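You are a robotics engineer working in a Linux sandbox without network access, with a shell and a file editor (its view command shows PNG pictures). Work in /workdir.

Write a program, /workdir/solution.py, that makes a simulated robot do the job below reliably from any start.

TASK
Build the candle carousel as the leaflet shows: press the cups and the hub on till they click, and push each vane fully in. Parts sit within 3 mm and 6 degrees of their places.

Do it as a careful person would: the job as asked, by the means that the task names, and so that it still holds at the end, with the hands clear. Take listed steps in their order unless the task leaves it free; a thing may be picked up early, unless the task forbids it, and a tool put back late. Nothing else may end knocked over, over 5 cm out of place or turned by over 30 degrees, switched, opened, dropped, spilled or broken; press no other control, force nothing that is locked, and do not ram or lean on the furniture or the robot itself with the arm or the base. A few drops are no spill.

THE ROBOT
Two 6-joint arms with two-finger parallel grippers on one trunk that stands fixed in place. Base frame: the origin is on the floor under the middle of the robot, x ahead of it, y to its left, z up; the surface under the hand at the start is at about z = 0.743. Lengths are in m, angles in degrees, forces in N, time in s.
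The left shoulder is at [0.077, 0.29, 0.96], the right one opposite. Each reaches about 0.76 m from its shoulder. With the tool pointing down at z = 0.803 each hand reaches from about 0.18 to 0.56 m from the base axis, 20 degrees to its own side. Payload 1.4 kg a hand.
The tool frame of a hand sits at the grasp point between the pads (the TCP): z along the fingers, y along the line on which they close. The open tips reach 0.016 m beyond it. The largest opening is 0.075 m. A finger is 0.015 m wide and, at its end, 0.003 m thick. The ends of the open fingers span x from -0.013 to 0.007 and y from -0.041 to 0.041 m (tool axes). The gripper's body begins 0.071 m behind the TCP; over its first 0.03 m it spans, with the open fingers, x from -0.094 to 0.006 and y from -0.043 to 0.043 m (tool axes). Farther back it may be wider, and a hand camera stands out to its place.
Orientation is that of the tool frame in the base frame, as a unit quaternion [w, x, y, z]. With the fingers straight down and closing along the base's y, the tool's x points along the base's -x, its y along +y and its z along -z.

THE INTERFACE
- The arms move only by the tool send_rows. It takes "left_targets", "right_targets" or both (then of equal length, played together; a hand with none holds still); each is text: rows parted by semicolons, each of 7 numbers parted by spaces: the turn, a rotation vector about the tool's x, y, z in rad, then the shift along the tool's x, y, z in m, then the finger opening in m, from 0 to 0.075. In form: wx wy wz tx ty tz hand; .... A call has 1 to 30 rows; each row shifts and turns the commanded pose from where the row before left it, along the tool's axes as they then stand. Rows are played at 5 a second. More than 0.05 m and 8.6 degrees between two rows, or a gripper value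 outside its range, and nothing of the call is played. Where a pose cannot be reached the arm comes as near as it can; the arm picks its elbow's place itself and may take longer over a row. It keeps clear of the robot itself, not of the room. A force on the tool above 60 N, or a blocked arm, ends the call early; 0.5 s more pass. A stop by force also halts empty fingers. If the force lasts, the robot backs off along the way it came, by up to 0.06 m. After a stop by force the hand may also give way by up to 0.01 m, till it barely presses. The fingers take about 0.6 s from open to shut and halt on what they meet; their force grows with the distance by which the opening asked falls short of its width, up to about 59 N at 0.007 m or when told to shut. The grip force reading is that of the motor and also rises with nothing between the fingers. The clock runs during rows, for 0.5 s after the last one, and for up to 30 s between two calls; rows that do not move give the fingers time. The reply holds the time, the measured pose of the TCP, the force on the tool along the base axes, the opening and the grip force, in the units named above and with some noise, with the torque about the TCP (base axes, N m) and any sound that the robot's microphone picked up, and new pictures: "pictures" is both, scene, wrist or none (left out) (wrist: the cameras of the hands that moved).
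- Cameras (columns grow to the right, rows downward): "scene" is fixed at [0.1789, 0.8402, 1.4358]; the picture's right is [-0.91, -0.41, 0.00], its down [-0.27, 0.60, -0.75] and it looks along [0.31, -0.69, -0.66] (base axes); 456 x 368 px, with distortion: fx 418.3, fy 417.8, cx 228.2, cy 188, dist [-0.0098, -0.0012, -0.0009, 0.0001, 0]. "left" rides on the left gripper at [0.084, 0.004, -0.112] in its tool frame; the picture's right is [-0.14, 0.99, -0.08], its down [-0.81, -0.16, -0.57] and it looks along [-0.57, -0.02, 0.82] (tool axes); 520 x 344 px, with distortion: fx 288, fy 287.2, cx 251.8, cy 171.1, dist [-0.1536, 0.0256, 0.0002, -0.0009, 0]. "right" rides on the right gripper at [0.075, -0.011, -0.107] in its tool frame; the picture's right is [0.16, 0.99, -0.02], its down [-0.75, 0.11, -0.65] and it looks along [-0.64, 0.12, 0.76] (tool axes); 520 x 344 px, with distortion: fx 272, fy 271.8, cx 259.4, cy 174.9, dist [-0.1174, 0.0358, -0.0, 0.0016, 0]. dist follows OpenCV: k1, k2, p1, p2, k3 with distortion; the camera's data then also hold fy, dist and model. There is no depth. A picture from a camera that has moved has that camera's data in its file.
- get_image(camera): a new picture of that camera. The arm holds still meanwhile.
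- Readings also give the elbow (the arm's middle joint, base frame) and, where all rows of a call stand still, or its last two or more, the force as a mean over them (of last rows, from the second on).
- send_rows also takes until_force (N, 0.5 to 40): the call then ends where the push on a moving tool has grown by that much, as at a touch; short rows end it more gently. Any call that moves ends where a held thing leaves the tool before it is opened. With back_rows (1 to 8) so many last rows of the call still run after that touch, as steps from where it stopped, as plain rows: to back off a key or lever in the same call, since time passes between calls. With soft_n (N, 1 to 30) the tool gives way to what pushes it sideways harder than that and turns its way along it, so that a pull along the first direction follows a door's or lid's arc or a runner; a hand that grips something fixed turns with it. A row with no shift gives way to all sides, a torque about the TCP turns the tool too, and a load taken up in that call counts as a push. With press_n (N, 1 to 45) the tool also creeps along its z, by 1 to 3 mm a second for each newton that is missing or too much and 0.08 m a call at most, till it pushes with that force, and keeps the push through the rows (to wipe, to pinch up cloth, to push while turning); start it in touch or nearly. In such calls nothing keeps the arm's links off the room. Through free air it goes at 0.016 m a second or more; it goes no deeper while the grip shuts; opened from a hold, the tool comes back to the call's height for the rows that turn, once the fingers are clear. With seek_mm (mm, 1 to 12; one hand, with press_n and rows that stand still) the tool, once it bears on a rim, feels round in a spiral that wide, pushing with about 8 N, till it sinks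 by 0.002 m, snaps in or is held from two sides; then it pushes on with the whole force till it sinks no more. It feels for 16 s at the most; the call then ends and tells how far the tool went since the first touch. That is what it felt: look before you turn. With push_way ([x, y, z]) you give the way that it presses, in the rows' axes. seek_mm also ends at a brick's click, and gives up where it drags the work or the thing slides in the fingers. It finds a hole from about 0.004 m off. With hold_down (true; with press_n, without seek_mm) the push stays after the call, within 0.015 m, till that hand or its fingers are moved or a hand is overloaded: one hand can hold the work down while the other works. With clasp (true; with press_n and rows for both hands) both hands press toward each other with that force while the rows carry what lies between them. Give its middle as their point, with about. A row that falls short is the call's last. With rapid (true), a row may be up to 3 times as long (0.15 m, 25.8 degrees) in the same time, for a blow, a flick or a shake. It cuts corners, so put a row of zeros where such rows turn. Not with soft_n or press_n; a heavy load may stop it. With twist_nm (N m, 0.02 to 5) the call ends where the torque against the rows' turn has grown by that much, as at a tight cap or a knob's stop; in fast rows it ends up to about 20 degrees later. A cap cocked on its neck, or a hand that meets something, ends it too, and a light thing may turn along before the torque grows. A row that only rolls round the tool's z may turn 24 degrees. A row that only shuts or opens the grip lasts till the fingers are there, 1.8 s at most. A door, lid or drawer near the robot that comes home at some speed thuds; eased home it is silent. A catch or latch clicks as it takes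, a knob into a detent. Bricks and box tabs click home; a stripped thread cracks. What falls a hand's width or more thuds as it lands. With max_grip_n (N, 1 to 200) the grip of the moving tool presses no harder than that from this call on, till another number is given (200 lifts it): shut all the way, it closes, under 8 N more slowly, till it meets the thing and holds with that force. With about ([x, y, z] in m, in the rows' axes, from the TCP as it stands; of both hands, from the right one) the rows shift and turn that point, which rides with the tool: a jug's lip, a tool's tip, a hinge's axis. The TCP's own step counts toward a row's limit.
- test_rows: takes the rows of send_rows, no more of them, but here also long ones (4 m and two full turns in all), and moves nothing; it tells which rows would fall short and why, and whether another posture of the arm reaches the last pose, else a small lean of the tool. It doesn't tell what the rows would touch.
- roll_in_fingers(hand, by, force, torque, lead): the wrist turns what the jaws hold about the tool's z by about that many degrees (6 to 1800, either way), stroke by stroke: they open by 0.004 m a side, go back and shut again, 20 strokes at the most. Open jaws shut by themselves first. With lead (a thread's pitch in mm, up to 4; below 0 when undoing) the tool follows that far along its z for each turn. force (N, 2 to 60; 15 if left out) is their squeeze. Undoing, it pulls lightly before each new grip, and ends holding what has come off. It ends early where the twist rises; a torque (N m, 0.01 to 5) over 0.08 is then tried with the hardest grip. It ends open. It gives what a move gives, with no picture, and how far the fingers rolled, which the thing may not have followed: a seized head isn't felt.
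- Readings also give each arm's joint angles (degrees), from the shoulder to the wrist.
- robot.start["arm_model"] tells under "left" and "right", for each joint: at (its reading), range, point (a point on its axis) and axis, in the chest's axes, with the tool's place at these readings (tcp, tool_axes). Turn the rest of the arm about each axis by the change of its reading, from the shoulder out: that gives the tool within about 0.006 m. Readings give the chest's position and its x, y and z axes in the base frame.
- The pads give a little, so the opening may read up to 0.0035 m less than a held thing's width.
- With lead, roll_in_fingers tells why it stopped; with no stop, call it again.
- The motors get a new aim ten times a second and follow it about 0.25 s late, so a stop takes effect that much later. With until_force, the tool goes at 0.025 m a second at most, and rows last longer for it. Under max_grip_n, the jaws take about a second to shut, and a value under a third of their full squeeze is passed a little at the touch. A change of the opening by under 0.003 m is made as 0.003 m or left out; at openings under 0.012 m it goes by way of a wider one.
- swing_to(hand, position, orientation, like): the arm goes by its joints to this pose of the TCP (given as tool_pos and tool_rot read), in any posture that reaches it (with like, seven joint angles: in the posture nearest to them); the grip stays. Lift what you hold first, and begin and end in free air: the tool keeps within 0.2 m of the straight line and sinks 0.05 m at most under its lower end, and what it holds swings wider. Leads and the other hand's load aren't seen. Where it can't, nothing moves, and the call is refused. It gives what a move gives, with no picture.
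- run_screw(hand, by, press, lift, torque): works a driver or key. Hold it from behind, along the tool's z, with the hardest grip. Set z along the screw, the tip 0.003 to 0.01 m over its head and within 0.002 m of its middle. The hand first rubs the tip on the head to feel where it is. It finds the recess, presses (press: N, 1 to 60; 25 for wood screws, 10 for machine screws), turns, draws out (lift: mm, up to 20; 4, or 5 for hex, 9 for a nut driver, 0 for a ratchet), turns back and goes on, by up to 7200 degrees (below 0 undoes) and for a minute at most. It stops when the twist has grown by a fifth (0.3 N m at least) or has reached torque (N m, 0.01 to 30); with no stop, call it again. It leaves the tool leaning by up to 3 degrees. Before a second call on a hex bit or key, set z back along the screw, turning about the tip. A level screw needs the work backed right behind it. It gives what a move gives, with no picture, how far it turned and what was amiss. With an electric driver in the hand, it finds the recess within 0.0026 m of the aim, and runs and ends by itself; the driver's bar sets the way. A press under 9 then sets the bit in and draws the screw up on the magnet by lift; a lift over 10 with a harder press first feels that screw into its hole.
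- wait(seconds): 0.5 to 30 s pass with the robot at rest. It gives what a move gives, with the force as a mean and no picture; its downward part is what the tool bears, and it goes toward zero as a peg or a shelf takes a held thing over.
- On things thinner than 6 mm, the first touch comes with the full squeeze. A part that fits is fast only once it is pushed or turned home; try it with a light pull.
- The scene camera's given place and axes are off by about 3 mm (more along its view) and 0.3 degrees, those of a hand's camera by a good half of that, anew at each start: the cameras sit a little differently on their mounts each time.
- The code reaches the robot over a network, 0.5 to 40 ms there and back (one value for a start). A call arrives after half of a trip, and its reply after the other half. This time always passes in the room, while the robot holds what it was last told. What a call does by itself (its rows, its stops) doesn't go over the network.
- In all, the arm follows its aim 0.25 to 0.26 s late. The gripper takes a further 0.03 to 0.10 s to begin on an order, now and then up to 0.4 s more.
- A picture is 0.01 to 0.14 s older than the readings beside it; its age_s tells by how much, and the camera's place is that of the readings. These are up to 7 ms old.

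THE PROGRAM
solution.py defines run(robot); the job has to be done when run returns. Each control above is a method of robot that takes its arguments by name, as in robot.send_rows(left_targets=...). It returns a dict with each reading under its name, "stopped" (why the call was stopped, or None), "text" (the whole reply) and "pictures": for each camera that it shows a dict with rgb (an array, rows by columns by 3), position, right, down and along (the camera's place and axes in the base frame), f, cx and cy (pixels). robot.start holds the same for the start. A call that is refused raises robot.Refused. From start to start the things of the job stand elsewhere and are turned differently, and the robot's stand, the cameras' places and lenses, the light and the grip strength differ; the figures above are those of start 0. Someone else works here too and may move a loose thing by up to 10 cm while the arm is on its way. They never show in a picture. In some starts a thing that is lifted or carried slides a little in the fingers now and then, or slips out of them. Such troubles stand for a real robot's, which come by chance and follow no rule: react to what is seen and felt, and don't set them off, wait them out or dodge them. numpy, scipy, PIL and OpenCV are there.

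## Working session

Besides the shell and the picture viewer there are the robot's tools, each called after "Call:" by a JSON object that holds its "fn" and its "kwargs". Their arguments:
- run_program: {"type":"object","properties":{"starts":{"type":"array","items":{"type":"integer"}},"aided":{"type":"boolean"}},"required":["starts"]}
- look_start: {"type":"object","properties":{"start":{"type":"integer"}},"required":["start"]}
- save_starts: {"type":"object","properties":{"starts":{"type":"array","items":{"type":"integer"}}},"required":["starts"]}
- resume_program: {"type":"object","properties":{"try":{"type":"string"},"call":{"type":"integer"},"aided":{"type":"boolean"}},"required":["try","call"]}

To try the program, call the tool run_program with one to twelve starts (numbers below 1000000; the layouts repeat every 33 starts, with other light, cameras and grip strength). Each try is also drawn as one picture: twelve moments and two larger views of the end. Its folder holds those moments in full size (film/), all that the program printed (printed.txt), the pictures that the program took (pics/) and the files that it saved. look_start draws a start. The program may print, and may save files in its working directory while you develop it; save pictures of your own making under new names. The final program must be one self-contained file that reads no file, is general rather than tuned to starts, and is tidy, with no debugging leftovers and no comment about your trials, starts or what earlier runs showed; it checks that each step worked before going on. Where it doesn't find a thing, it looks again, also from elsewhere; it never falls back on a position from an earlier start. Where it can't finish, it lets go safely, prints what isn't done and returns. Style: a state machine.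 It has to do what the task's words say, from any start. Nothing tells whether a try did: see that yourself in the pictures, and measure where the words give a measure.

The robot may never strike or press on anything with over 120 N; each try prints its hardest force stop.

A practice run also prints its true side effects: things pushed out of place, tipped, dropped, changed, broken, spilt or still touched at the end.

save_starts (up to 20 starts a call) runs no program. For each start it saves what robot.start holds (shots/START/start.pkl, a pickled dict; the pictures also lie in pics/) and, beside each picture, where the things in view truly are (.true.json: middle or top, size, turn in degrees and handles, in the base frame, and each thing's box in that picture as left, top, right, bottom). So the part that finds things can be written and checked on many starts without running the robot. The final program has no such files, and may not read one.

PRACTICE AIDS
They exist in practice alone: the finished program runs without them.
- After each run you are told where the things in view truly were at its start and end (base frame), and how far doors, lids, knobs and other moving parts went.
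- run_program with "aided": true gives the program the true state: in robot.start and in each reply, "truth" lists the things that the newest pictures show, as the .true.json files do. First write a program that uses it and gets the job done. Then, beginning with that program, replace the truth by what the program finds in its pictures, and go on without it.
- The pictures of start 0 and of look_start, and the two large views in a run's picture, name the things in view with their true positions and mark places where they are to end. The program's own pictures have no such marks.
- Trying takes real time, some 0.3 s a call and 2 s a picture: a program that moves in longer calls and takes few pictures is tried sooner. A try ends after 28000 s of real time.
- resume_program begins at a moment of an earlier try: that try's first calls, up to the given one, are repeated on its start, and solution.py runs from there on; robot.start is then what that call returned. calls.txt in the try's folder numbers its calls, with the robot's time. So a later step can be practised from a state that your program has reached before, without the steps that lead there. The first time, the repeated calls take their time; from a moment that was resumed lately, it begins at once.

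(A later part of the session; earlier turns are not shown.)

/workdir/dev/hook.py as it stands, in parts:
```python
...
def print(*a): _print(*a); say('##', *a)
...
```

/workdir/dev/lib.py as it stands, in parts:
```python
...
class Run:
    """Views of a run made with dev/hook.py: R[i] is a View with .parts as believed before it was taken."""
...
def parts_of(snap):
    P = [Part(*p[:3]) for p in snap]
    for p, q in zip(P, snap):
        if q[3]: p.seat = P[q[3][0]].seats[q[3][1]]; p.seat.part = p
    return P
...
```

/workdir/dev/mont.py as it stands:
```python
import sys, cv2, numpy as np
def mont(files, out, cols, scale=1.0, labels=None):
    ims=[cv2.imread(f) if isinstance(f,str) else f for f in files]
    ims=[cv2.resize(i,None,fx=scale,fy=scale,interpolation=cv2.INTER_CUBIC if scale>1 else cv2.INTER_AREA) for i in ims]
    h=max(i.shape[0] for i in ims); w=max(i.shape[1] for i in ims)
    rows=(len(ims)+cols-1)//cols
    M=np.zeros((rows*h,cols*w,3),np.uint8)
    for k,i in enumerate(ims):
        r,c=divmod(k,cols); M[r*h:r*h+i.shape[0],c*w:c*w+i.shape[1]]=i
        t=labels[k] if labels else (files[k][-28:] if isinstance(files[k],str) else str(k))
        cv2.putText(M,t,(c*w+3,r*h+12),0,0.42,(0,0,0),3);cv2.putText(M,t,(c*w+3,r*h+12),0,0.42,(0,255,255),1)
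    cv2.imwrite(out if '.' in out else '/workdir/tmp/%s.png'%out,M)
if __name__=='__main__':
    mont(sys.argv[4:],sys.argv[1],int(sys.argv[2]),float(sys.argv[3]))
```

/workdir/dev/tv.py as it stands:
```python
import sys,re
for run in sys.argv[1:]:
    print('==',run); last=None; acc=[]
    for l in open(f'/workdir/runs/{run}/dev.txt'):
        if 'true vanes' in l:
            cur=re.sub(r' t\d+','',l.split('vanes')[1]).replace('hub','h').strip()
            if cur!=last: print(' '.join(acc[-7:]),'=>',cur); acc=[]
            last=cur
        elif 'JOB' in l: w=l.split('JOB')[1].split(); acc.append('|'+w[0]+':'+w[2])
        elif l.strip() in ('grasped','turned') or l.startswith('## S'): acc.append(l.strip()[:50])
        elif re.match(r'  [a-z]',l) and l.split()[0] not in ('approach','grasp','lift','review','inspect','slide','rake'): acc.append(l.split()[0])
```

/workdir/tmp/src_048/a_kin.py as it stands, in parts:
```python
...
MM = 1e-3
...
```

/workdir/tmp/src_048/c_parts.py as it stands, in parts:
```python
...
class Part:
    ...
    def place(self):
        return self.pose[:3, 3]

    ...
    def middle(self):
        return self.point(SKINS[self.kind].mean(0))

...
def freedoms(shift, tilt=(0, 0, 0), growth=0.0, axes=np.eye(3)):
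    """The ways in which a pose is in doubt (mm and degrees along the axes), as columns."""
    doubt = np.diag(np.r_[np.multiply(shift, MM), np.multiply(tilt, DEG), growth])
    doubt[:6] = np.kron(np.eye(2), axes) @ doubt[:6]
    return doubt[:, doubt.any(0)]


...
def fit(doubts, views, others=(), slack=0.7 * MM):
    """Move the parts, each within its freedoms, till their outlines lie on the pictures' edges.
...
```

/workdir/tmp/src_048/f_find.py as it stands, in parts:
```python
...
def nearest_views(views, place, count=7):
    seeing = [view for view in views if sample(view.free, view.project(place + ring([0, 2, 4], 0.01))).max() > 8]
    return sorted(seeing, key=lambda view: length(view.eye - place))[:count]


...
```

```bash
cd /workdir && python dev/tv.py 048_start100 048_start106 | cut -c1-150 | awk 'length($0)>0' | grep -v "^ =>" | cut -c1-140; grep "  audit" runs/048_start{100,106,99}/dev.txt | cut -c1-150
```

```text
== 048_start100
insert press release |carry:vane carry sight align => 177:17.6
back_out sight align insert_vane back_out sight align => 178:17.5
insert_vane back_out sight align => 179:13.5
insert_vane release => 178:1.5
|carry:vane carry sight align => -121:18.8 178:0.5
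insert_vane back_out => 179:1.5
sight align => -121:13.9 179:1.5
insert_vane release => -120:0.3 180:1.5
|rake:vane release |slide:hub release => -150:2.5 -90:0.5
|carry:vane carry sight align => -149:3.1 -90:2.5 150:17.8
insert_vane back_out => -150:3.4 -91:1.5
sight align => -150:3.4 -91:1.5 150:12.0
insert_vane release => -152:2.5 -91:0.5 148:1.3
## Setback in 'audit': a candle is not where it wa recover search |slide:hub release => -166:2.4 -106:5.3 -46:0.9
|carry:vane carry sight align => -165:1.6 -105:6.0 -46:1.6
insert_vane back_out => -166:2.6 -106:6.3 -46:0.9
sight align => -166:1.7 -106:5.8 -46:1.4 134:13.2
insert_vane release ## Setback in 'audit': a candle is not where it wa recover search |slide:hub release => -166:2.7 -106:3.4 -46:9.4 14:1.1
|carry:vane carry sight align => -167:1.7 -107:2.8 -47:9.4 13:1.8 133:13.7
insert_vane release => -167:2.5 -107:2.8 -47:10.1 13:1.7 133:1.1
## Setback in 'audit': a candle is not where it wa recover search |prod:vane prod => -166:2.3 -106:3.0 -47:5.9 14:1.5 134:0.9
## Setback in 'audit': a candle is not where it wa recover search |rake:vane release |slide:hub release => -166:3.5 -106:3.3 -46:3.8 14:10.4
|carry:vane carry sight align => -166:3.1 -107:3.5 -46:4.1 14:9.9 73:2.1 134:14.7
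insert_vane release ## Setback in 'audit': a candle is not where it wa recover search |prod:vane prod => -166:2.6 -106:3.6 -46:4.7 14:6.5 74
== 048_start106
insert press release |carry:vane carry sight align => -179:17.4
insert_vane back_out sight align => -178:11.4
insert_vane release => -178:1.4
|slide:hub release => -133:1.3
|carry:vane carry sight => -133:1.3 168:23.3
align => -133:1.3 167:12.1
insert_vane release => -133:3.5 167:0.9
|rake:vane release |slide:hub release => -162:1.3 -102:3.9
|carry:vane carry sight align => -165:2.6 -104:4.3 137:12.6
insert_vane release => -164:4.8 -105:5.5 135:0.6
audit |slide:hub release => -164:1.7 -104:6.5 -45:6.2
|carry:vane carry sight align => -166:4.6 -107:6.8 -46:4.3 133:21.6
insert_vane back_out => -164:4.8 -104:7.5 -44:6.9
sight align => -165:4.4 -105:7.3 -45:6.7 135:16.4
insert_vane release => -166:6.0 -106:8.4 -46:6.6 134:1.6
audit |prod:vane prod |prod:vane prod => -168:7.0 -108:3.4 -48:1.1 132:0.2
audit |prod:vane prod => -169:0.7 -109:4.3 -49:2.2 131:1.4
audit |slide:hub release => -169:0.7 -109:2.1 -50:5.8 11:3.2
|carry:vane carry sight align => -170:0.1 -110:2.8 -49:6.3 10:4.4 130:13.7
insert_vane release => -171:0.9 -111:5.4 -51:7.8 9:5.3 129:1.0
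audit |prod:vane prod => -172:1.2 -112:5.9 -52:1.3 8:5.7 128:2.2
audit |prod:vane prod => -174:1.6 -114:6.7 -55:2.6 6:0.8 125:5.4
audit |rake:vane release |slide:hub release => -161:5.1 -100:0.5 -40:6.6 19:4.1 80:1.1
|carry:vane carry sight align => -161:6.1 -101:1.1 -41:5.9 19:4.7 78:2.1 139:15.4
insert_vane back_out => -162:8.1 -102:1.2 -42:6.3 18:6.1 78:3.3
sight align => -162:8.2 -103:0.9 -42:6.6 18:7.9 77:3.9 138:11.0
insert_vane release => -164:8.4 -103:1.6 -44:7.3 17:8.2 76:5.5 137:1.7
prod |prod:vane prod |prod:vane prod |prod:vane prod => -169:7.8 -109:0.6 -49:5.5 11:3.2 71:1.9 131:4.5
prod |prod:vane prod |prod:vane prod |prod:vane prod => -176:7.7 -116:0.0 -56:4.7 4:9.2 64:2.8 124:5.3
prod |prod:vane prod |prod:vane prod |prod:vane prod => -122:0.7 -63:5.3 -2:0.9 57:1.9 118:4.2 177:7.9
prod |prod:vane prod |prod:vane prod |prod:vane prod => -129:0.6 -69:6.0 -10:0.9 51:2.5 111:4.3 170:7.6
runs/048_start106/dev.txt:  audit t1644 c1302 [6.6 2.4 6.8][-164.7  135.3 -104.7]
runs/048_start106/dev.txt:  audit t1794 c1421 [ 2.2 10.4  7.5  8.9][ 134.4 -105.6 -165.6  -45.6]
runs/048_start106/dev.txt:  audit t1854 c1445 [2.1 4.  8.2 2.3][ 131.8 -108.2 -168.2  -48.2]
runs/048_start106/dev.txt:  audit t1902 c1465 [2.3 6.1 2.6 3.6][ 131.4 -108.6 -168.6  -48.6]
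runs/048_start106/dev.txt:  audit t2025 c1557 [2.6 2.2 8.9 6.2 6.6][ 129.8 -170.1  -50.2 -110.2    9.9]
runs/048_start106/dev.txt:  audit t2072 c1576 [4.5 2.4 2.3 7.2 8.3][ 128.5 -171.5  -51.5 -111.5    8.5]
runs/048_start106/dev.txt:  audit t2118 c1595 [6.5 2.2 4.  7.7 3.5][ 126.3 -173.7  -53.7 -113.7    6.3]
runs/048_start106/dev.txt:  audit t2307 c1736 [ 9.9  2.4 12.3  8.5  2.4  6.3][-163. -103.   17.  -43.  137.   77.]
runs/048_start106/dev.txt:  audit t2445 c1791 [9.6 2.  8.3 5.8 7.4 3.4][-168.7 -108.7   11.3  -48.7  131.3   71.3]
runs/048_start106/dev.txt:  audit t2578 c1840 [ 9.1  2.2 10.3  6.1  6.9  3.8][-175.7 -115.7    4.3  -55.7  124.3   64.3]
runs/048_start106/dev.txt:  audit t2713 c1888 [8.9 2.1 2.4 6.9 6.  3.7][ 177.3 -122.7   -2.7  -62.7  117.3   57.3]
runs/048_start106/dev.txt:  audit t2844 c1936 [8.9 1.9 2.5 7.5 6.3 3.9][ 171. -129.   -9.  -69.  111.   51.]
runs/048_start99/dev.txt:  audit t1585 c1327 [1.4 2.5 2. ][ 177.5  117.5 -122.5]
runs/048_start99/dev.txt:  audit t1709 c1414 [1.6 1.8 3.  2.7][-121.3  118.7   58.7  178.7]
runs/048_start99/dev.txt:  audit t2147 c1814 [1.7 1.5 2.4 2.6 7.7][-116. -176.   64.    4.  124.]
runs/048_start99/dev.txt:  audit t2306 c1946 [1.9 2.  1.9 3.7 3.2 8. ][ 171.4  111.4   -8.6 -128.6  -68.6   51.4]
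runs/048_start99/dev.txt:  audit t2378 c1975 [1.9 2.  2.  2.4 1.8 4.1][ 170.6  110.6   -9.4 -129.4  -69.4   50.6]
runs/048_start99/dev.txt:  audit t2438 c1999 [1.9 1.8 1.9 2.1 2.  1.6][ 169.5  109.5  -10.5 -130.5  -70.5   49.5]
runs/048_start99/dev.txt:  audit t2487 c2018 [1.9 1.8 2.  1.9 2.1 2. ][ 169.1  109.1  -10.9 -130.9  -70.9   49.1]
runs/048_start99/dev.txt:  audit t2546 c2046 [2.  2.  1.8 2.4 2.  1.9][ 168.2  108.2  -11.8 -131.8  -71.8   48.2]
```

```bash
cd /workdir && grep -B7 -A4 "did not close" runs/048_start101/dev.txt | cut -c1-170 | head -80; grep -B22 -A3 "did not close" runs/048_start99/dev.txt | grep -v "true vanes" | cut -c1-200
```

```text
## A cup is fitted.
  inspect t267 c202 
choose t267 c202 JOB carry right cup [ 584.2 -276.2  734.8] -> [376.4 -63.7 752.3] pitch 21 cost 0.1
      fit confirm [51] cup 0.64 [ 2.3 -0.1 -2.1] [ 0.  0. -0.]
      fit confirm [51, 52] cup 0.63 [ 0.5  0.5 -1. ] [ 0.  0. -0.]
      fit confirm [51, 52, 53] cup 0.61 [-0.   0.1 -0.1] [ 0.  0. -0.]
  approach t280 c216 miss [ 3.1 -0.2  1.6]
## Setback in 'grasp': the fingers did not close on the cup as they should
  recover t287 c221 
  search t342 c242 parts 20
choose t342 c242 JOB carry right cup [ 533.8 -270.9  734.6] -> [376.4 -63.7 752.3] pitch 29 cost 0.1
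      fit confirm [60] cup 0.63 [ 1.8  0.  -1.7] [0. 0. 0.]
--
## A cup is fitted.
  inspect t425 c295 
choose t425 c295 JOB carry right cup [ 440.9 -414.5  733.1] -> [484.7  -6.5 752.8] pitch 13 cost 0.2
      fit confirm [71] cup 0.63 [ 3.  -0.6 -2.1] [ 0.  0. -0.]
      fit confirm [71, 72] cup 0.62 [ 0.4 -0.1 -0.8] [ 0.  0. -0.]
      fit confirm [71, 72, 73] cup 0.63 [-0.2  0.3  0.4] [ 0.  0. -0.]
  approach t440 c308 miss [-0.   0.6  0.3]
## Setback in 'grasp': the fingers did not close on the cup as they should
  recover t447 c313 
  search t502 c335 parts 20
choose t502 c335 JOB carry right cup [ 441.9 -413.7  734. ] -> [484.7  -6.5 752.8] pitch 13 cost 0.2
      fit confirm [80] cup 0.63 [ 1.5 -0.8 -1.7] [ 0.  0. -0.]
--
  recover t937 c669 
  search t993 c691 parts 20
choose t993 c691 JOB carry right cup [ 418.9 -409.4  734.6] -> [ 537.1 -111.5  754.8] pitch 13 cost 0.3
      fit confirm [143] cup 0.67 [ 1.7 -0.7 -2.2] [0. 0. 0.]
      fit confirm [143, 144] cup 0.66 [ 0.6 -0.  -1.3] [0. 0. 0.]
      fit confirm [143, 144, 145] cup 0.66 [-0.   0.2 -0.1] [0. 0. 0.]
  approach t1025 c703 miss [ 0.2 -0.4  0.5]
## Setback in 'grasp': the fingers did not close on the cup as they should
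  recover t1033 c708 
  search t1086 c730 parts 20
choose t1086 c730 JOB carry right cup [ 418.5 -403.8  734.4] -> [ 537.1 -111.5  754.8] pitch 13 cost 0.6
      fit confirm [152] cup 0.62 [ 1.6 -0.4 -1.9] [ 0.  0. -0.]
      fit confirm [152, 153] cup 0.64 [ 0.6 -0.4 -1.5] [ 0.  0. -0.]
      fit confirm [152, 153, 154] cup 0.65 [ 0.3  0.1 -0.3] [ 0.  0. -0.]
  approach t1120 c743 miss [-0.3  0.6 -0.3]
## Setback in 'grasp': the fingers did not close on the cup as they should
  recover t1127 c748 
  search t1180 c770 parts 20
choose t1180 c770 JOB carry right cup [ 417.7 -398.   734.3] -> [ 537.1 -111.5  754.8] pitch 13 cost 0.5
      fit confirm [161] cup 0.65 [ 2.5 -0.4 -2.8] [ 0.  0. -0.]
      fit confirm [161, 162] cup 0.66 [ 0.2 -0.4 -1.1] [ 0.  0. -0.]
      fit confirm [161, 162, 163] cup 0.65 [ 0.2 -0.   0. ] [ 0.  0. -0.]
  approach t1213 c782 miss [ 0.1 -0.7  0.6]
## Setback in 'grasp': the fingers did not close on the cup as they should
  recover t1220 c787 
  search t1272 c809 parts 20
choose t1272 c809 JOB carry right cup [ 417.4 -397.5  734.4] -> [ 537.1 -111.5  754.8] pitch 13 cost 0.4
      fit confirm [170] cup 0.62 [ 2.1 -0.6 -2.6] [0. 0. 0.]
      fit check_hold [284] vane 0.27 [-0.2 -2.4 -9.3] [-4.2  4.8 -3.5]
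  carry t1391 c1189 hold [ 1.   0.3 -7.9] [ 1.1 -2.4 -1.1]
      fit check_hold [285] vane 0.49 [-0.4 -1.1 -7.4] [ 3.  -1.5 -1. ]
      fit check_hold [285] vane 0.49 [-0.4 -2.  -8.7] [ 2.7 -1.4 -0.7]
      fit check_hold [285] vane 0.48 [-0.4 -2.1  8.6] [ 2.9 -1.3 -0.6]
      fit check_hold [285] vane 0.08 [-1.6 -5.9  1.9] [-0.5 -0.2 -1. ]
  set_down t1399 c1197 
  release t1403 c1199 
      fit likeness [287] vane 0.17 [-1.8 -1.4  0.5] [ 1.3 -2.5 -2.3]
      fit confirm [286, 287] vane 0.91 [12.5 11.1 -1.5] [ 0.   0.  -1.3]
  review t1411 c1204 
choose t1411 c1204 JOB carry left vane [ 334.  -192.4  743.9] -> [433.1  45.4 960.7] pitch 16 cost 0.1
      fit confirm [288] vane 0.81 [ 1.3 -0.9 -1.7] [ 0.   0.  -0.2]
      fit confirm [288, 289] vane 0.86 [-1.9 -0.7  0.3] [ 0.   0.  -0.1]
      fit confirm [288, 289, 290] vane 0.88 [0.2 0.3 0.3] [0. 0. 0.]
  approach t1425 c1218 miss [ 9.2 10.  -3.9]
## Setback in 'grasp': the fingers did not close on the vane as they should
  recover t1433 c1223 
```

```bash
cd /workdir/dev && cat > _q.py <<'EOF'
from lib import *
for run in sorted(glob.glob('/workdir/runs/048_*')):
    R=Run(run.split('/')[-1]); T=[t for m in R.meta[:28] for t in m['truth'] or []]
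    kf=[t['size'][0]/.224 for t in T if 'foot' in t['name']][0]; ks=[t['size'][2]/.205 for t in T if 'spindle' in t['name']][0]; kv=[t['size'][0]/.1 for t in T if 'vane' in t['name']][0]
    tz=[t['foot_top_z'][0] for t in T if 'foot' in t['name']][0]
    V=R[:28]; P=parts_of(R.S['parts']); out=[]
    for kind in ('foot','spindle','vane','candle','hub','cup','fir'):
        ks_=[]; zs=[]
        for p in P:
            if p.kind==kind:
                q=Part(kind,p.pose,p.scale); fit({q:freedoms((3,3,3),(0,0,1),0.03)},nearest_views(V,p.middle()),[x for x in P if x is not p]); ks_.append(q.scale); zs.append(q.place[2]-(16*MM*(kind=='vane')))
        out.append('%s %+.1f%% %+.1f'%(kind[:3],100*(np.median(ks_)/kf-1),(np.median(zs)-tz)*1000))
    print(run[-3:],'true %.3f %.3f %.3f est %+.1f%% table %+.1f'%(kf,ks,kv,100*(R.S['scale']/kf-1),(R.S['table']-tz)*1000),*out,flush=True)
EOF
OMP_NUM_THREADS=1 python _q.py; cd ..; grep -v "true vanes\|follow_creep\|  lift\|  release\|fit confirm" runs/048_start99/dev.txt | awk '/A vane is fitted/{n++} n==2' | cut -c1-170 | head -60
```

```text
100 true 1.004 1.005 1.000 est -0.5% table +2.0 foo -0.5% +2.0 spi -0.4% +0.5 van -0.8% +1.5 can -0.8% +0.5 hub +0.4% +0.9 cup -1.7% +0.2 fir +0.1% +1.6
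101 true 0.978 0.976 0.980 est -1.2% table +2.5 foo -1.1% +2.5 spi -0.5% +1.8 van -1.7% +0.7 can -1.5% -0.1 hub -0.0% -0.3 cup -3.8% +0.1 fir +0.0% +0.4
102 true 1.049 1.049 1.050 est -0.2% table +3.6 foo -0.1% +3.2 spi -0.3% +2.8 van -0.7% +3.0 can -0.4% -0.1 hub +0.7% +0.2 cup -0.6% +0.5 fir +0.5% +2.5
103 true 1.062 1.063 1.060 est -0.4% table +3.2 foo -0.4% +3.1 spi -0.4% +3.5 van -0.3% +1.9 can -1.3% +0.2 hub +0.6% -0.1 cup -0.1% +1.0 fir -0.0% +1.5
104 true 0.938 0.937 0.940 est -1.8% table +1.9 foo -1.7% +1.7 spi -0.9% -0.2 van -1.2% +1.0 can -1.8% +1.1 hub -0.4% +0.5 cup -2.1% +0.1 fir -1.3% +0.7
105 true 1.013 1.015 1.010 est -1.1% table +4.8 foo -1.1% +4.9 spi -0.6% +4.9 van -0.3% +3.6 can -2.2% +3.0 hub +0.2% +2.0 cup -2.5% +2.0 fir -1.0% +3.4
106 true 0.946 0.946 0.940 est -0.7% table +3.0 foo -0.7% +2.9 spi -0.7% +3.5 van -1.4% +1.9 can -1.2% +1.8 hub -0.0% -0.4 cup -0.1% -0.5 fir -0.9% +2.6
t99 true 0.951 0.951 0.950 est -0.2% table +0.5 foo -0.2% +0.4 spi -0.0% +0.0 van -0.9% -0.8 can -1.2% -0.4 hub +0.1% -0.4 cup -0.8% -0.7 fir +0.2% +0.1
## A vane is fitted.
  inspect t1211 c1008 
choose t1211 c1008 JOB slide left hub [448.4  55.  946.4] -> [448.4  55.  946.4] turn -15 pitch 29 cost 0.0
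  approach t1227 c1020 miss [0.6 0.4 0.6]
  grasp t1230 c1021 width 20.6 of 20.9
  slide t1233 c1023 
      turn hub 0.3
  review t1241 c1030 
choose t1241 c1030 JOB carry left vane [432.2 379.7 756.8] -> [439.6  42.8 959.7] pitch 8 cost 0.7
  approach t1258 c1043 miss [-0.5 -0.2 -0.2]
  grasp t1262 c1045 width 41.0 of 41.3
      fit check_hold [241] vane 0.76 [-1.2  0.5  0.8] [-0.1  0.4  0.5]
      fit check_hold [241] vane 0.76 [-1.2  0.6  1. ] [-0.1  0.4  0.5]
      fit check_hold [241] vane 0.71 [-1.3  1.9 18.4] [0.8 0.5 0.8]
      fit check_hold [241] vane 0.13 [  0.  -13.4  10.8] [14.9 -0.2  0. ]
  carry t1272 c1050 hold [-0.4  0.8 -4.8] [-0.5  0.2 -0.5]
      fit check_hold [242, 243] vane 0.59 [0.  0.2 0.6] [-0.6 -1.2 -0.2]
      fit check_hold [242, 243] vane 0.59 [-0.   0.2  0.7] [-0.7 -1.2 -0.2]
      fit check_hold [242, 243] vane 0.30 [-7.4  4.4 14. ] [ 0.3 -2.1 -1.7]
      fit check_hold [242, 243] vane 0.20 [-0.6 -4.4 -1.6] [-0.4 -1.1  1.5]
      turn hub 0.1
      fit sight [242, 243] hub 0.93 [-0.4 -0.3 -0.3] [-0.   0.  -0.1]
  sight t1277 c1055 rel [50.4  0.7  0.1] [ 1.3 -0.1 -0.6]
      fit measure [244, 245] hub 0.88 [-0.5 -0.3  0.2] [-0.   0.   0.4] vane 0.59 [ 0.5 -0.1 -0.4] [-0.2 -0.2 -0.1]
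    seen rel [30.1  1.5  0.1] [ 0.7 -0.2 -0.3]
      fit measure [246, 247] hub 0.88 [ 1.1  1.  -0.4] [ 0.  -0.  -0.5] vane 0.62 [-0.9 -0.5  0.6] [0.9 0.7 0.3]
    seen rel [26.3  1.5  0.6] [-0.7  0.8  0.3]
      fit measure [248, 249] hub 0.86 [-0.3 -0.4  0. ] [-0.  -0.  -0.3] vane 0.64 [ 0.6  0.2 -0.3] [-0.4 -0.4 -0.1]
    seen rel [22.3 -0.2 -1.2] [0.8 0.2 0.3]
      fit measure [250, 251] hub 0.82 [-0.2 -0.2  0.2] [0.  0.  0.8] vane 0.64 [ 0.5  0.  -0.4] [-0.3 -0.3 -0.3]
    seen rel [22.1 -1.  -0.2] [ 0.1 -0.6 -0.8]
  align t1290 c1079 rel [22.5 -0.  -0.4] [-0.2 -0.  -0.1]
      fit measure [252, 253] hub 0.78 [-0.3  0.  -0. ] [-0.  0.  0.] vane 0.65 [ 0.7 -0.7 -1.3] [-0.7  1.1 -1.1]
    seen rel [12.8 -0.1 -2.8] [-0.8 -1.8 -0.3]
      fit measure [254, 255] hub 0.80 [1.4 3.4 0.4] [ 0.  -0.   0.4] vane 0.66 [-0.3 -0.5  0. ] [ 0.1 -0.2 -0. ]
    seen rel [ 8.6  0.2 -2.3] [-0.2 -1.7 -0.7]
  insert_vane t1298 c1089 rel [ 8.6  0.2 -2.3] [-0.2 -1.7 -0.7]
## The vane did not go home; trying again.
  back_out t1303 c1090 
      fit check_hold [256, 257] vane 0.63 [-0.5  1.1  0.7] [ 0.7 -0.2  0.9]
      fit check_hold [256, 257] vane 0.63 [-0.5  1.1  0.8] [ 0.6 -0.2  0.9]
      fit check_hold [256, 257] vane 0.33 [-9.3  6.  11.7] [-0.   0.4  1.4]
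      fit check_hold [256, 257] vane 0.24 [-7.1 15.1 18.6] [2.7 1.7 2.5]
      turn hub -0.7
      fit sight [256, 257] hub 0.89 [-0.4 -0.8 -0.1] [-0.  -0.  -0.1]
  sight t1305 c1095 rel [47.  -0.  -0.5] [-0.5 -0.4  0.2]
      fit measure [258, 259] hub 0.87 [-0.7 -0.5 -0. ] [ 0.  -0.   0.7] vane 0.59 [0.2 0.3 0.4] [-0.1 -0.6  0.2]
    seen rel [30.3 -0.3  0.7] [ 0.2 -0.1 -0.6]
      fit measure [260, 261] hub 0.87 [ 1.1  1.1 -0.5] [-0.   0.  -0.6] vane 0.65 [-1.1 -0.9  0.4] [0.7 1.2 0.3]
    seen rel [27.4  0.2  1.1] [-1.4  0.4  0.6]
      fit measure [262, 263] hub 0.80 [-0.3 -0.1  0. ] [-0.   0.  -0.2] vane 0.65 [ 0.5  0.3 -0.3] [-0.6 -0.9 -0.1]
    seen rel [22.8  1.1 -0.1] [ 1.   0.2 -0.1]
  align t1316 c1114 rel [22.6  0.2  0.6] [ 0.1  0.1 -0.2]
      fit measure [264, 265] hub 0.79 [-0.5 -0.6  0.1] [ 0.  -0.   0.5] vane 0.62 [ 1.  -0.5 -1.9] [-0.9  0.5 -1.2]
    seen rel [11.8  0.1 -2.6] [-0.2 -1.8 -1. ]
      fit measure [266, 267] hub 0.81 [ 2.7  3.7 -0. ] [0.  0.  0.5] vane 0.65 [-0.6  0.1  1.3] [1.1 0.3 0.1]
    seen rel [ 7.6  0.2 -0.7] [-1.  -0.6 -1. ]
  insert_vane t1324 c1124 rel [ 7.6  0.2 -0.7] [-1.  -0.6 -1. ]
## The vane did not go home; trying again.
  back_out t1329 c1125 
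```

```bash
cd /workdir && wc -l src/*.py dev/hook.py && cat src/i_task.py
```

```text
   228 src/a_kin.py
   167 src/b_view.py
   309 src/c_parts.py
   194 src/d_arm.py
   124 src/e_plan.py
   194 src/f_find.py
   220 src/g_bench.py
   337 src/h_jobs.py
   404 src/i_task.py
    82 dev/hook.py
  2259 total


# ---------------------------------------------------------------------------
# The state machine. Each state is a method that returns the next state.
# ---------------------------------------------------------------------------

PATIENCE = 10
MOST_JOBS = 110
MOST_TOURS = 4
MOST_AUDITS = 4


class Builder:
    def __init__(self, robot):
        self.bench = Bench(robot)
        self.planner = Planner(self.bench)
        self.job, self.arm, self.part = None, None, None
        self.seat, self.spin, self.watched = None, None, []
        self.setbacks, self.jobs, self.misses, self.tours, self.audits = 0, 0, 0, 0, 0
        self.slack, self.unclicked = [], []

    def run(self):
        state = self.survey
        while state:
            try:
                state = state()
            except Setback as setback:
                print(f"Setback in '{state.__name__}': {setback}")
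                self.setbacks += 1
                state = None if state == self.finish else self.recover if self.setbacks < PATIENCE + 3 else self.finish
        undone = [f"{count} x {kind} not fitted" for kind, count in self.bench.undone().items()]
        undone += [f"a {part.kind} is not fully home" for part in self.unclicked + self.slack]
        print(f"Not done: {', '.join(undone)}." if undone else "The carousel is built.")

    def go_on(self):
        return self.carry if self.arm and self.arm.held else self.choose

    # Looking and choosing

    def survey(self):
        bench = self.bench
        self.tours += 1
        if self.tours > MOST_TOURS:
            self.setbacks = max(self.setbacks, PATIENCE)
            return self.go_on()
        overview = Overview(bench.tour(8 * DEG * (self.tours > 1)))
        if bench.foot:
            bench.find_foot(overview)
        else:
            bench.get_bearings(overview)
        if not bench.foot or bench.foot in bench.astray():
            return self.survey
        for kind, fitting in FITTINGS.items():
            while len(bench.all(kind)) < fitting.count and bench.trace(kind, overview):
                pass
        bench.unseen_height = 0.0
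        return self.go_on()

    def search(self):
        """Find a part that is not where it was, with the hands kept above it wherever it may be."""
        bench, part, views = self.bench, self.bench.astray()[0], []
        place = np.array([*part.middle()[:2], bench.table])
        bench.unseen_height = np.ptp(np.concatenate([member.skin() for member in part.family()])[:, 2])
        if part is bench.foot:
            self.planner.site = None
        else:
            bench.parts.remove(part)
        for arm in bench.arms:
            bench.rise(arm, max(bench.table + bench.unseen_height + 0.05 - arm.tool[2, 3], 0))
        for arm in bench.nearest_arms(place):
            views += bench.look_around(arm, place, 0.3, (60, 60, 60))
            overview = Overview(views, place[:2] - 0.25, place[:2] + 0.25)
            bench.miss(part)
            if bench.find_foot(overview) if part is bench.foot else bench.trace(part.kind, overview):
                bench.unseen_height = 0.0
                return self.search if bench.astray() else self.go_on()
        return self.survey

    def choose(self):
        bench = self.bench
        kind = next(iter(bench.undone()), None)
        self.jobs += 1
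        if self.jobs > MOST_JOBS or self.setbacks >= PATIENCE:
            return self.finish
        if bench.astray():
            return self.search
        if not kind and not self.slack:
            return self.audit
        self.planner.whim = min(0.3 * self.setbacks, 1.0)
        self.job = self.planner.prod(self.slack) if self.slack and self.audits <= MOST_AUDITS else None
        if not self.job and not bench.loose(kind):
            return self.survey if kind else self.finish
        self.job = self.job or self.planner.next_job(kind)
        if not self.job:
            bench.miss(bench.loose(kind)[0])
            raise Setback(f"no way to fit a {kind}")
        self.arm, self.part = self.job.arm, self.job.part
        self.seat, self.misses, self.watched = self.job.goal if self.job.manner == "carry" else None, 0, []
        return self.prod if self.job.manner == "prod" else self.approach

    # Taking and moving a part

    def approach(self):
        bench, arm, part, grip = self.bench, self.arm, self.part, self.job.grip
        bench.rest(arm.other)
        arm.spread()
        views = bench.look_at(arm, (part.pose @ grip.tool)[:3, 3], distance=0.22) if not part.seat else []
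        bench.confirm(part, views, 4)
        arm.opening = grip.opening
        bench.move(arm, part.pose @ grip.tool @ BACK)
        views.append(bench.look(arm))
        bench.confirm(part, views, 3)
        arm.glide(part.pose @ grip.tool @ between(np.eye(4), BACK, 0.4))
        views.append(arm.look())
        bench.confirm(part, views, 2)
        arm.settle(part.pose @ grip.tool)
        return self.rake if self.job.manner == "rake" else self.grasp

    def grasp(self):
        arm, part = self.arm, self.part
        if self.job.grip.sink:
            arm.glide(nudged(part.pose @ self.job.grip.tool, -self.job.grip.sink * EZ), 2 * MM)
        arm.shut(self.job.grip.squeeze)
        if not -5.5 * MM < arm.width - self.job.grip.width < 4 * MM or self.empty():
            self.bench.miss(part)
            raise Setback(f"the fingers did not close on the {part.kind} as they should")
        arm.held, arm.hold = part, inverse(arm.tool) @ part.pose
        return self.lift if self.job.manner == "carry" else self.slide

    def empty(self):
        return self.arm.width < 0.3 * self.job.grip.width

    def slide(self):
        arm = self.arm
        arm.follow(arm.calibration.posture(line(self.part.pose, self.job.goal, 6 * MM) @ inverse(arm.hold))[0])
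        arm.settle(self.job.goal @ inverse(arm.hold), 2 * MM, 3)
        return self.release

    def rake(self):
        stroke, end = self.job.goal
        goal = nudged(self.arm.tool, stroke + HOOK_ROOM * unit(stroke))
        self.arm.glide(nudged(goal, 8 * MM * unit(stroke)), 5 * MM)
        self.part.pose = end
        return self.release

    def prod(self):
        bench, arm, vane, start = self.bench, self.arm, self.part, self.part.pose @ self.job.grip.tool
        self.slack.remove(vane)
        bench.rest(arm.other)
        arm.opening = 0.0
        bench.move(arm, start @ BACK)
        arm.settle(start, 2 * MM)
        arm.glide(nudged(start, self.job.goal), 1.5 * MM)
        arm.glide(nudged(start, self.job.goal + 15 * MM * vane.seat.outward), 1.5 * MM)
        vane.pose = vane.seat.pose
        self.withdraw(arm)
        return self.choose if self.slack else self.audit

    def lift(self):
        self.arm.glide(nudged(self.arm.tool, 20 * MM * EZ), 6 * MM)
        self.bench.rise(self.arm, 0.07)
        return self.carry

    def check_hold(self, views):
        """See how the part sits in the fingers; it may have slid or turned between the pads."""
        arm, part = self.arm, self.part
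        if self.empty():
            raise Setback(f"the {part.kind} has left the fingers")
        trials = []
        for shift, doubt in ((0, 2), (0, 6), (-18, 6), (-36, 6)):
            trial = Part(part.kind, nudged(part.pose, shift * MM * EZ), part.scale)
            ways = freedoms((doubt, 1.5, doubt), (1.5, doubt, 1.5), axes=arm.tool[:3, :3])
            trials.append((0.04 * len(trials) - fit({trial: ways}, views, self.bench.besides(part))[0], trial))
        part.pose = cheapest(trials).pose
        arm.hold = inverse(arm.tool) @ part.pose

    def carry(self):
        bench, arm, part = self.bench, self.arm, self.part
        self.check_hold([bench.look(arm)])
        bench.rest(arm.other)
        space, grips = bench.space(arm), [self.job.grip._replace(tool=inverse(arm.hold), cost=0)]
        cost, _, self.spin = seating(space, self.seat, grips)
        if cost >= NEVER or self.misses > 3 or self.setbacks >= PATIENCE:
            ways = [(extra, berth, *seating(space, berth, grips)) for extra, berth in self.planner.berths(part, arm, arm)]
            way = cheapest((extra + cost, (berth, spin)) for extra, berth, cost, _, spin in ways)
            if not way:
                raise Setback(f"no place for the {part.kind}")
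            self.seat, self.spin = way
        else:
            bench.check()
        bench.move(arm, self.over_seat(self.seat.depth + HOVER))
        return self.sight if self.seat.base else self.set_down

    def set_down(self):
        self.check_hold([self.arm.look()])
        self.arm.settle(self.over_seat(10 * MM), 2 * MM)
        self.arm.glide(self.over_seat(-3 * MM), 2 * MM)
        return self.release

    # Fitting it

    def over_seat(self, out):
        """The tool's pose with the part this far out of its seat."""
        return nudged(self.seat.pose @ self.spin, out * self.seat.outward) @ inverse(self.arm.hold)

    def way_left(self):
        return self.seat.way_left(self.part)

    def sight(self):
        bench, arm, base = self.bench, self.arm, self.seat.base
        views = [bench.look(arm)]
        bench.check()
        watching = bench.look_at(arm.other, self.seat.entrance, views + self.watched[-1:], 0.17, 25 * DEG)
        self.watched += watching
        views += watching
        self.check_hold(views)
        if base.kind == "hub" or self.part.kind == "fir":
            follow_turn(base, views, bench.besides(base))
        if fit({base: freedoms((3, 3, 2), (0, 0, 2))}, views, bench.besides(base), 1.5 * MM)[0] < 0.3:
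            bench.miss(base)
        bench.check()
        return self.align

    def measure(self, doubt):
        """Fit the part and its base to the pictures of both hands. Tells how well the worse of them shows."""
        arm, part = self.arm, self.part
        views = [arm.look()] + ([arm.other.look()] if self.watched else [])
        ways = {self.seat.base: freedoms((doubt, doubt, 1), (0, 0, doubt)), part: freedoms([doubt] * 3, [doubt] * 3)}
        scores = fit(ways, views, self.bench.parts + self.bench.arms, 1.5 * MM)
        arm.hold = inverse(arm.tool) @ part.pose if arm.held else arm.hold
        return min(scores)

    def align(self):
        for clearance in (12, 5, 4, 4):
            self.arm.settle(self.over_seat(self.seat.depth + clearance * MM), (0.6 + 0.1 * clearance) * MM, 3)
            expected = self.part.place - self.seat.mouth
            if self.measure(1.5) < 0.25:
                raise Setback(f"the {self.part.kind} does not show over its seat")
            if clearance < 10 and length(self.part.place - self.seat.mouth - expected) < 1.2 * MM:
                break
        self.arm.settle(self.over_seat(self.seat.depth + 3 * MM), 0.6 * MM)
        self.arm.sounds = ""
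        return self.insert_vane if self.part.kind == "vane" else self.insert

    def insert(self):
        out = self.seat.depth + 3 * MM
        while out > 0 and self.way_left() < out + 3 * MM:
            out -= 2 * MM if out > self.seat.depth - 4 * MM else min(6 * MM, out)
            self.arm.glide(self.over_seat(out), 2 * MM)
        return self.press

    def is_home(self):
        if FITTINGS[self.part.kind].clicks:
            return "snap" in self.arm.sounds or "click" in self.arm.sounds
        return self.way_left() < 2.5 * MM

    def work_in(self, force):
        """Push on the part, and rock it if that is not enough. Tells how far it went."""
        arm, before = self.arm, self.way_left()
        steady = min(force, arm.lasting_push(arm.posture))
        surge = np.interp(range(10), (3, 5, 6, 8), (steady, force, force, steady))
        for forces, rocking in (([steady] * 3, 0), (surge, 0.3 if force > 7 else 0.15), ([steady] * 2, 0)):
            arm.push(self.over_seat(max(self.way_left() + GIVE * steady, 0)), forces, rocking)
            if self.is_home() and not rocking:
                break
        return before - self.way_left()

    def press(self):
        if FITTINGS[self.part.kind].clicks:
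            self.watched = []
            self.bench.rest(self.arm.other)
        for force in (5, 12, 20, 28, 35, 42, 48, 54) if FITTINGS[self.part.kind].clicks else (4, 7):
            while self.work_in(force) > 5 * MM and not self.is_home():
                pass
            if self.is_home():
                self.arm.ease()
                return self.release
        self.arm.ease()
        return self.back_out

    def insert_vane(self):
        for out in (self.seat.depth - 7 * MM, -3 * MM):
            self.arm.glide(self.over_seat(out), 1.5 * MM)
            self.measure(3)
            if self.way_left() > max(out, 0) + 5 * MM:
                return self.back_out
        self.arm.glide(self.over_seat(self.way_left() + MM), 1.5 * MM)
        return self.release

    def back_out(self):
        """Draw the part out for a new try. One that is wedged on its pin would lift the work, so it is pressed again."""
        seat = self.seat
        print(f"The {self.part.kind} did not go home; trying again.")
        self.misses += 1
        if FITTINGS[seat.kind].clicks and self.way_left() < seat.depth + MM:
            self.measure(2)
            if length((self.part.place - seat.mouth)[:2]) < 3 * MM:
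                return self.press if self.misses < 4 else self.release
        self.arm.glide(nudged(self.arm.tool, (seat.depth + HOVER - self.way_left()) * seat.outward), 2 * MM)
        return self.sight if self.misses < 4 else self.carry

    def release(self):
        self.let_go(self.arm)
        return self.inspect if self.seat and self.seat.base else self.review

    def let_go(self, arm):
        arm.held = None
        if arm.opening == 0 and arm.width > 2 * MM:
            arm.fingers(arm.width + min(self.job.grip.room + MM, 14 * MM))
        self.withdraw(arm)

    def withdraw(self, arm):
        for share in (1, 0.6, 0.3):
            away = arm.tool @ between(np.eye(4), BACK, share)
            if arm.reaches(away, 0):
                arm.glide(away, 6 * MM)
                return

    # Checking

    def review(self):
        """See where a part has come to stand that was set down, slid or turned."""
        bench, arm, part = self.bench, self.arm, self.part
        if self.seat:
            part.pose, part.shifts = self.seat.pose @ self.spin, part.shifts + 1
        views = [arm.look()]
        arm.spread()
        views += bench.look_at(arm, part.middle(), views, 0.22, 35 * DEG)
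        follow_turn(part, views, bench.parts)
        bench.confirm(part, views, 4)
        return self.choose

    def inspect(self):
        """See whether the part has stayed in its seat with the fingers off it."""
        part, seat = self.part, self.seat
        part.pose = seat.pose @ self.spin
        if self.measure(2.5) < 0.3:
            self.bench.miss(part)
            raise Setback(f"the {part.kind} did not stay in its place")
        if self.way_left() > 4 * MM and part.kind in ("candle", "spindle", "fir") and self.misses < 4:
            return self.regrip
        part.seat, seat.part, part.pose = seat, part, seat.pose @ self.spin
        self.unclicked += [] if self.is_home() else [part]
        self.setbacks, self.tours, self.audits = 0, 1, 0
        print(f"A {part.kind} is fitted.")
        return self.audit if part.kind == "vane" and len(seat.base.riders()) > 2 else self.choose

    def regrip(self):
        arm = self.arm
        arm.settle(self.part.pose @ inverse(arm.hold))
        arm.shut(self.job.grip.squeeze)
        arm.held = self.part
        return self.back_out

    def audit(self):
        """Look the whole carousel over. The vanes sit loosely, and work on the others may have shaken them outward."""
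        bench, views = self.bench, []
        hub = bench.all("hub")[0]
        for arm in bench.arms:
            views += bench.look_around(arm, hub.place - 0.03 * EZ, 0.3, (70, 35))
        at = hub.pose
        follow_turn(hub.seat.base, views, bench.parts)
        hub.pose = at
        follow_turn(hub, views, bench.parts)
        for part in hub.riders() + [part for part in bench.all("candle") + bench.all("fir") if part.seat]:
            if (follow_creep(part, views, bench.parts) if part.kind == "vane" else bench.likeness(part, views)) < 0.3:
                bench.unseat(part)
        ways = {vane: freedoms((2, 1, 1), (1, 1, 1), axes=vane.pose[:3, :3]) for vane in hub.riders()}
        fit({hub: freedoms((2, 2, 1.5), (0.5, 0.5, 1)), **ways}, views, bench.parts)
        self.slack = [vane for vane in ways if vane.seat.way_left(vane) > (8 if bench.undone() else 2) * MM]
        self.audits += 1
        bench.check()
        return self.choose if bench.undone() or self.slack else self.finish

    # Setbacks and the end

    def recover(self):
        bench, arm = self.bench, self.arm
        for each in bench.arms:
            each.relax()
        if arm and arm.held and self.empty():
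            bench.miss(arm.held)
            arm.held = None
        if arm and arm.held and self.seat:
            if self.seat.base and length(self.part.place - self.seat.mouth) < self.seat.depth + 15 * MM:
                return self.back_out
            self.misses += 1
            bench.rise(arm, HOVER)
        elif arm:
            self.arm = None
            self.let_go(arm)
        return self.survey if not bench.foot else self.search if bench.astray() else self.go_on()

    def finish(self):
        for arm in self.bench.arms:
            if arm.held:
                arm.relax()
                self.let_go(arm)
        for arm in self.bench.arms:
            self.bench.rest(arm)


def run(robot):
    Builder(robot).run()
```

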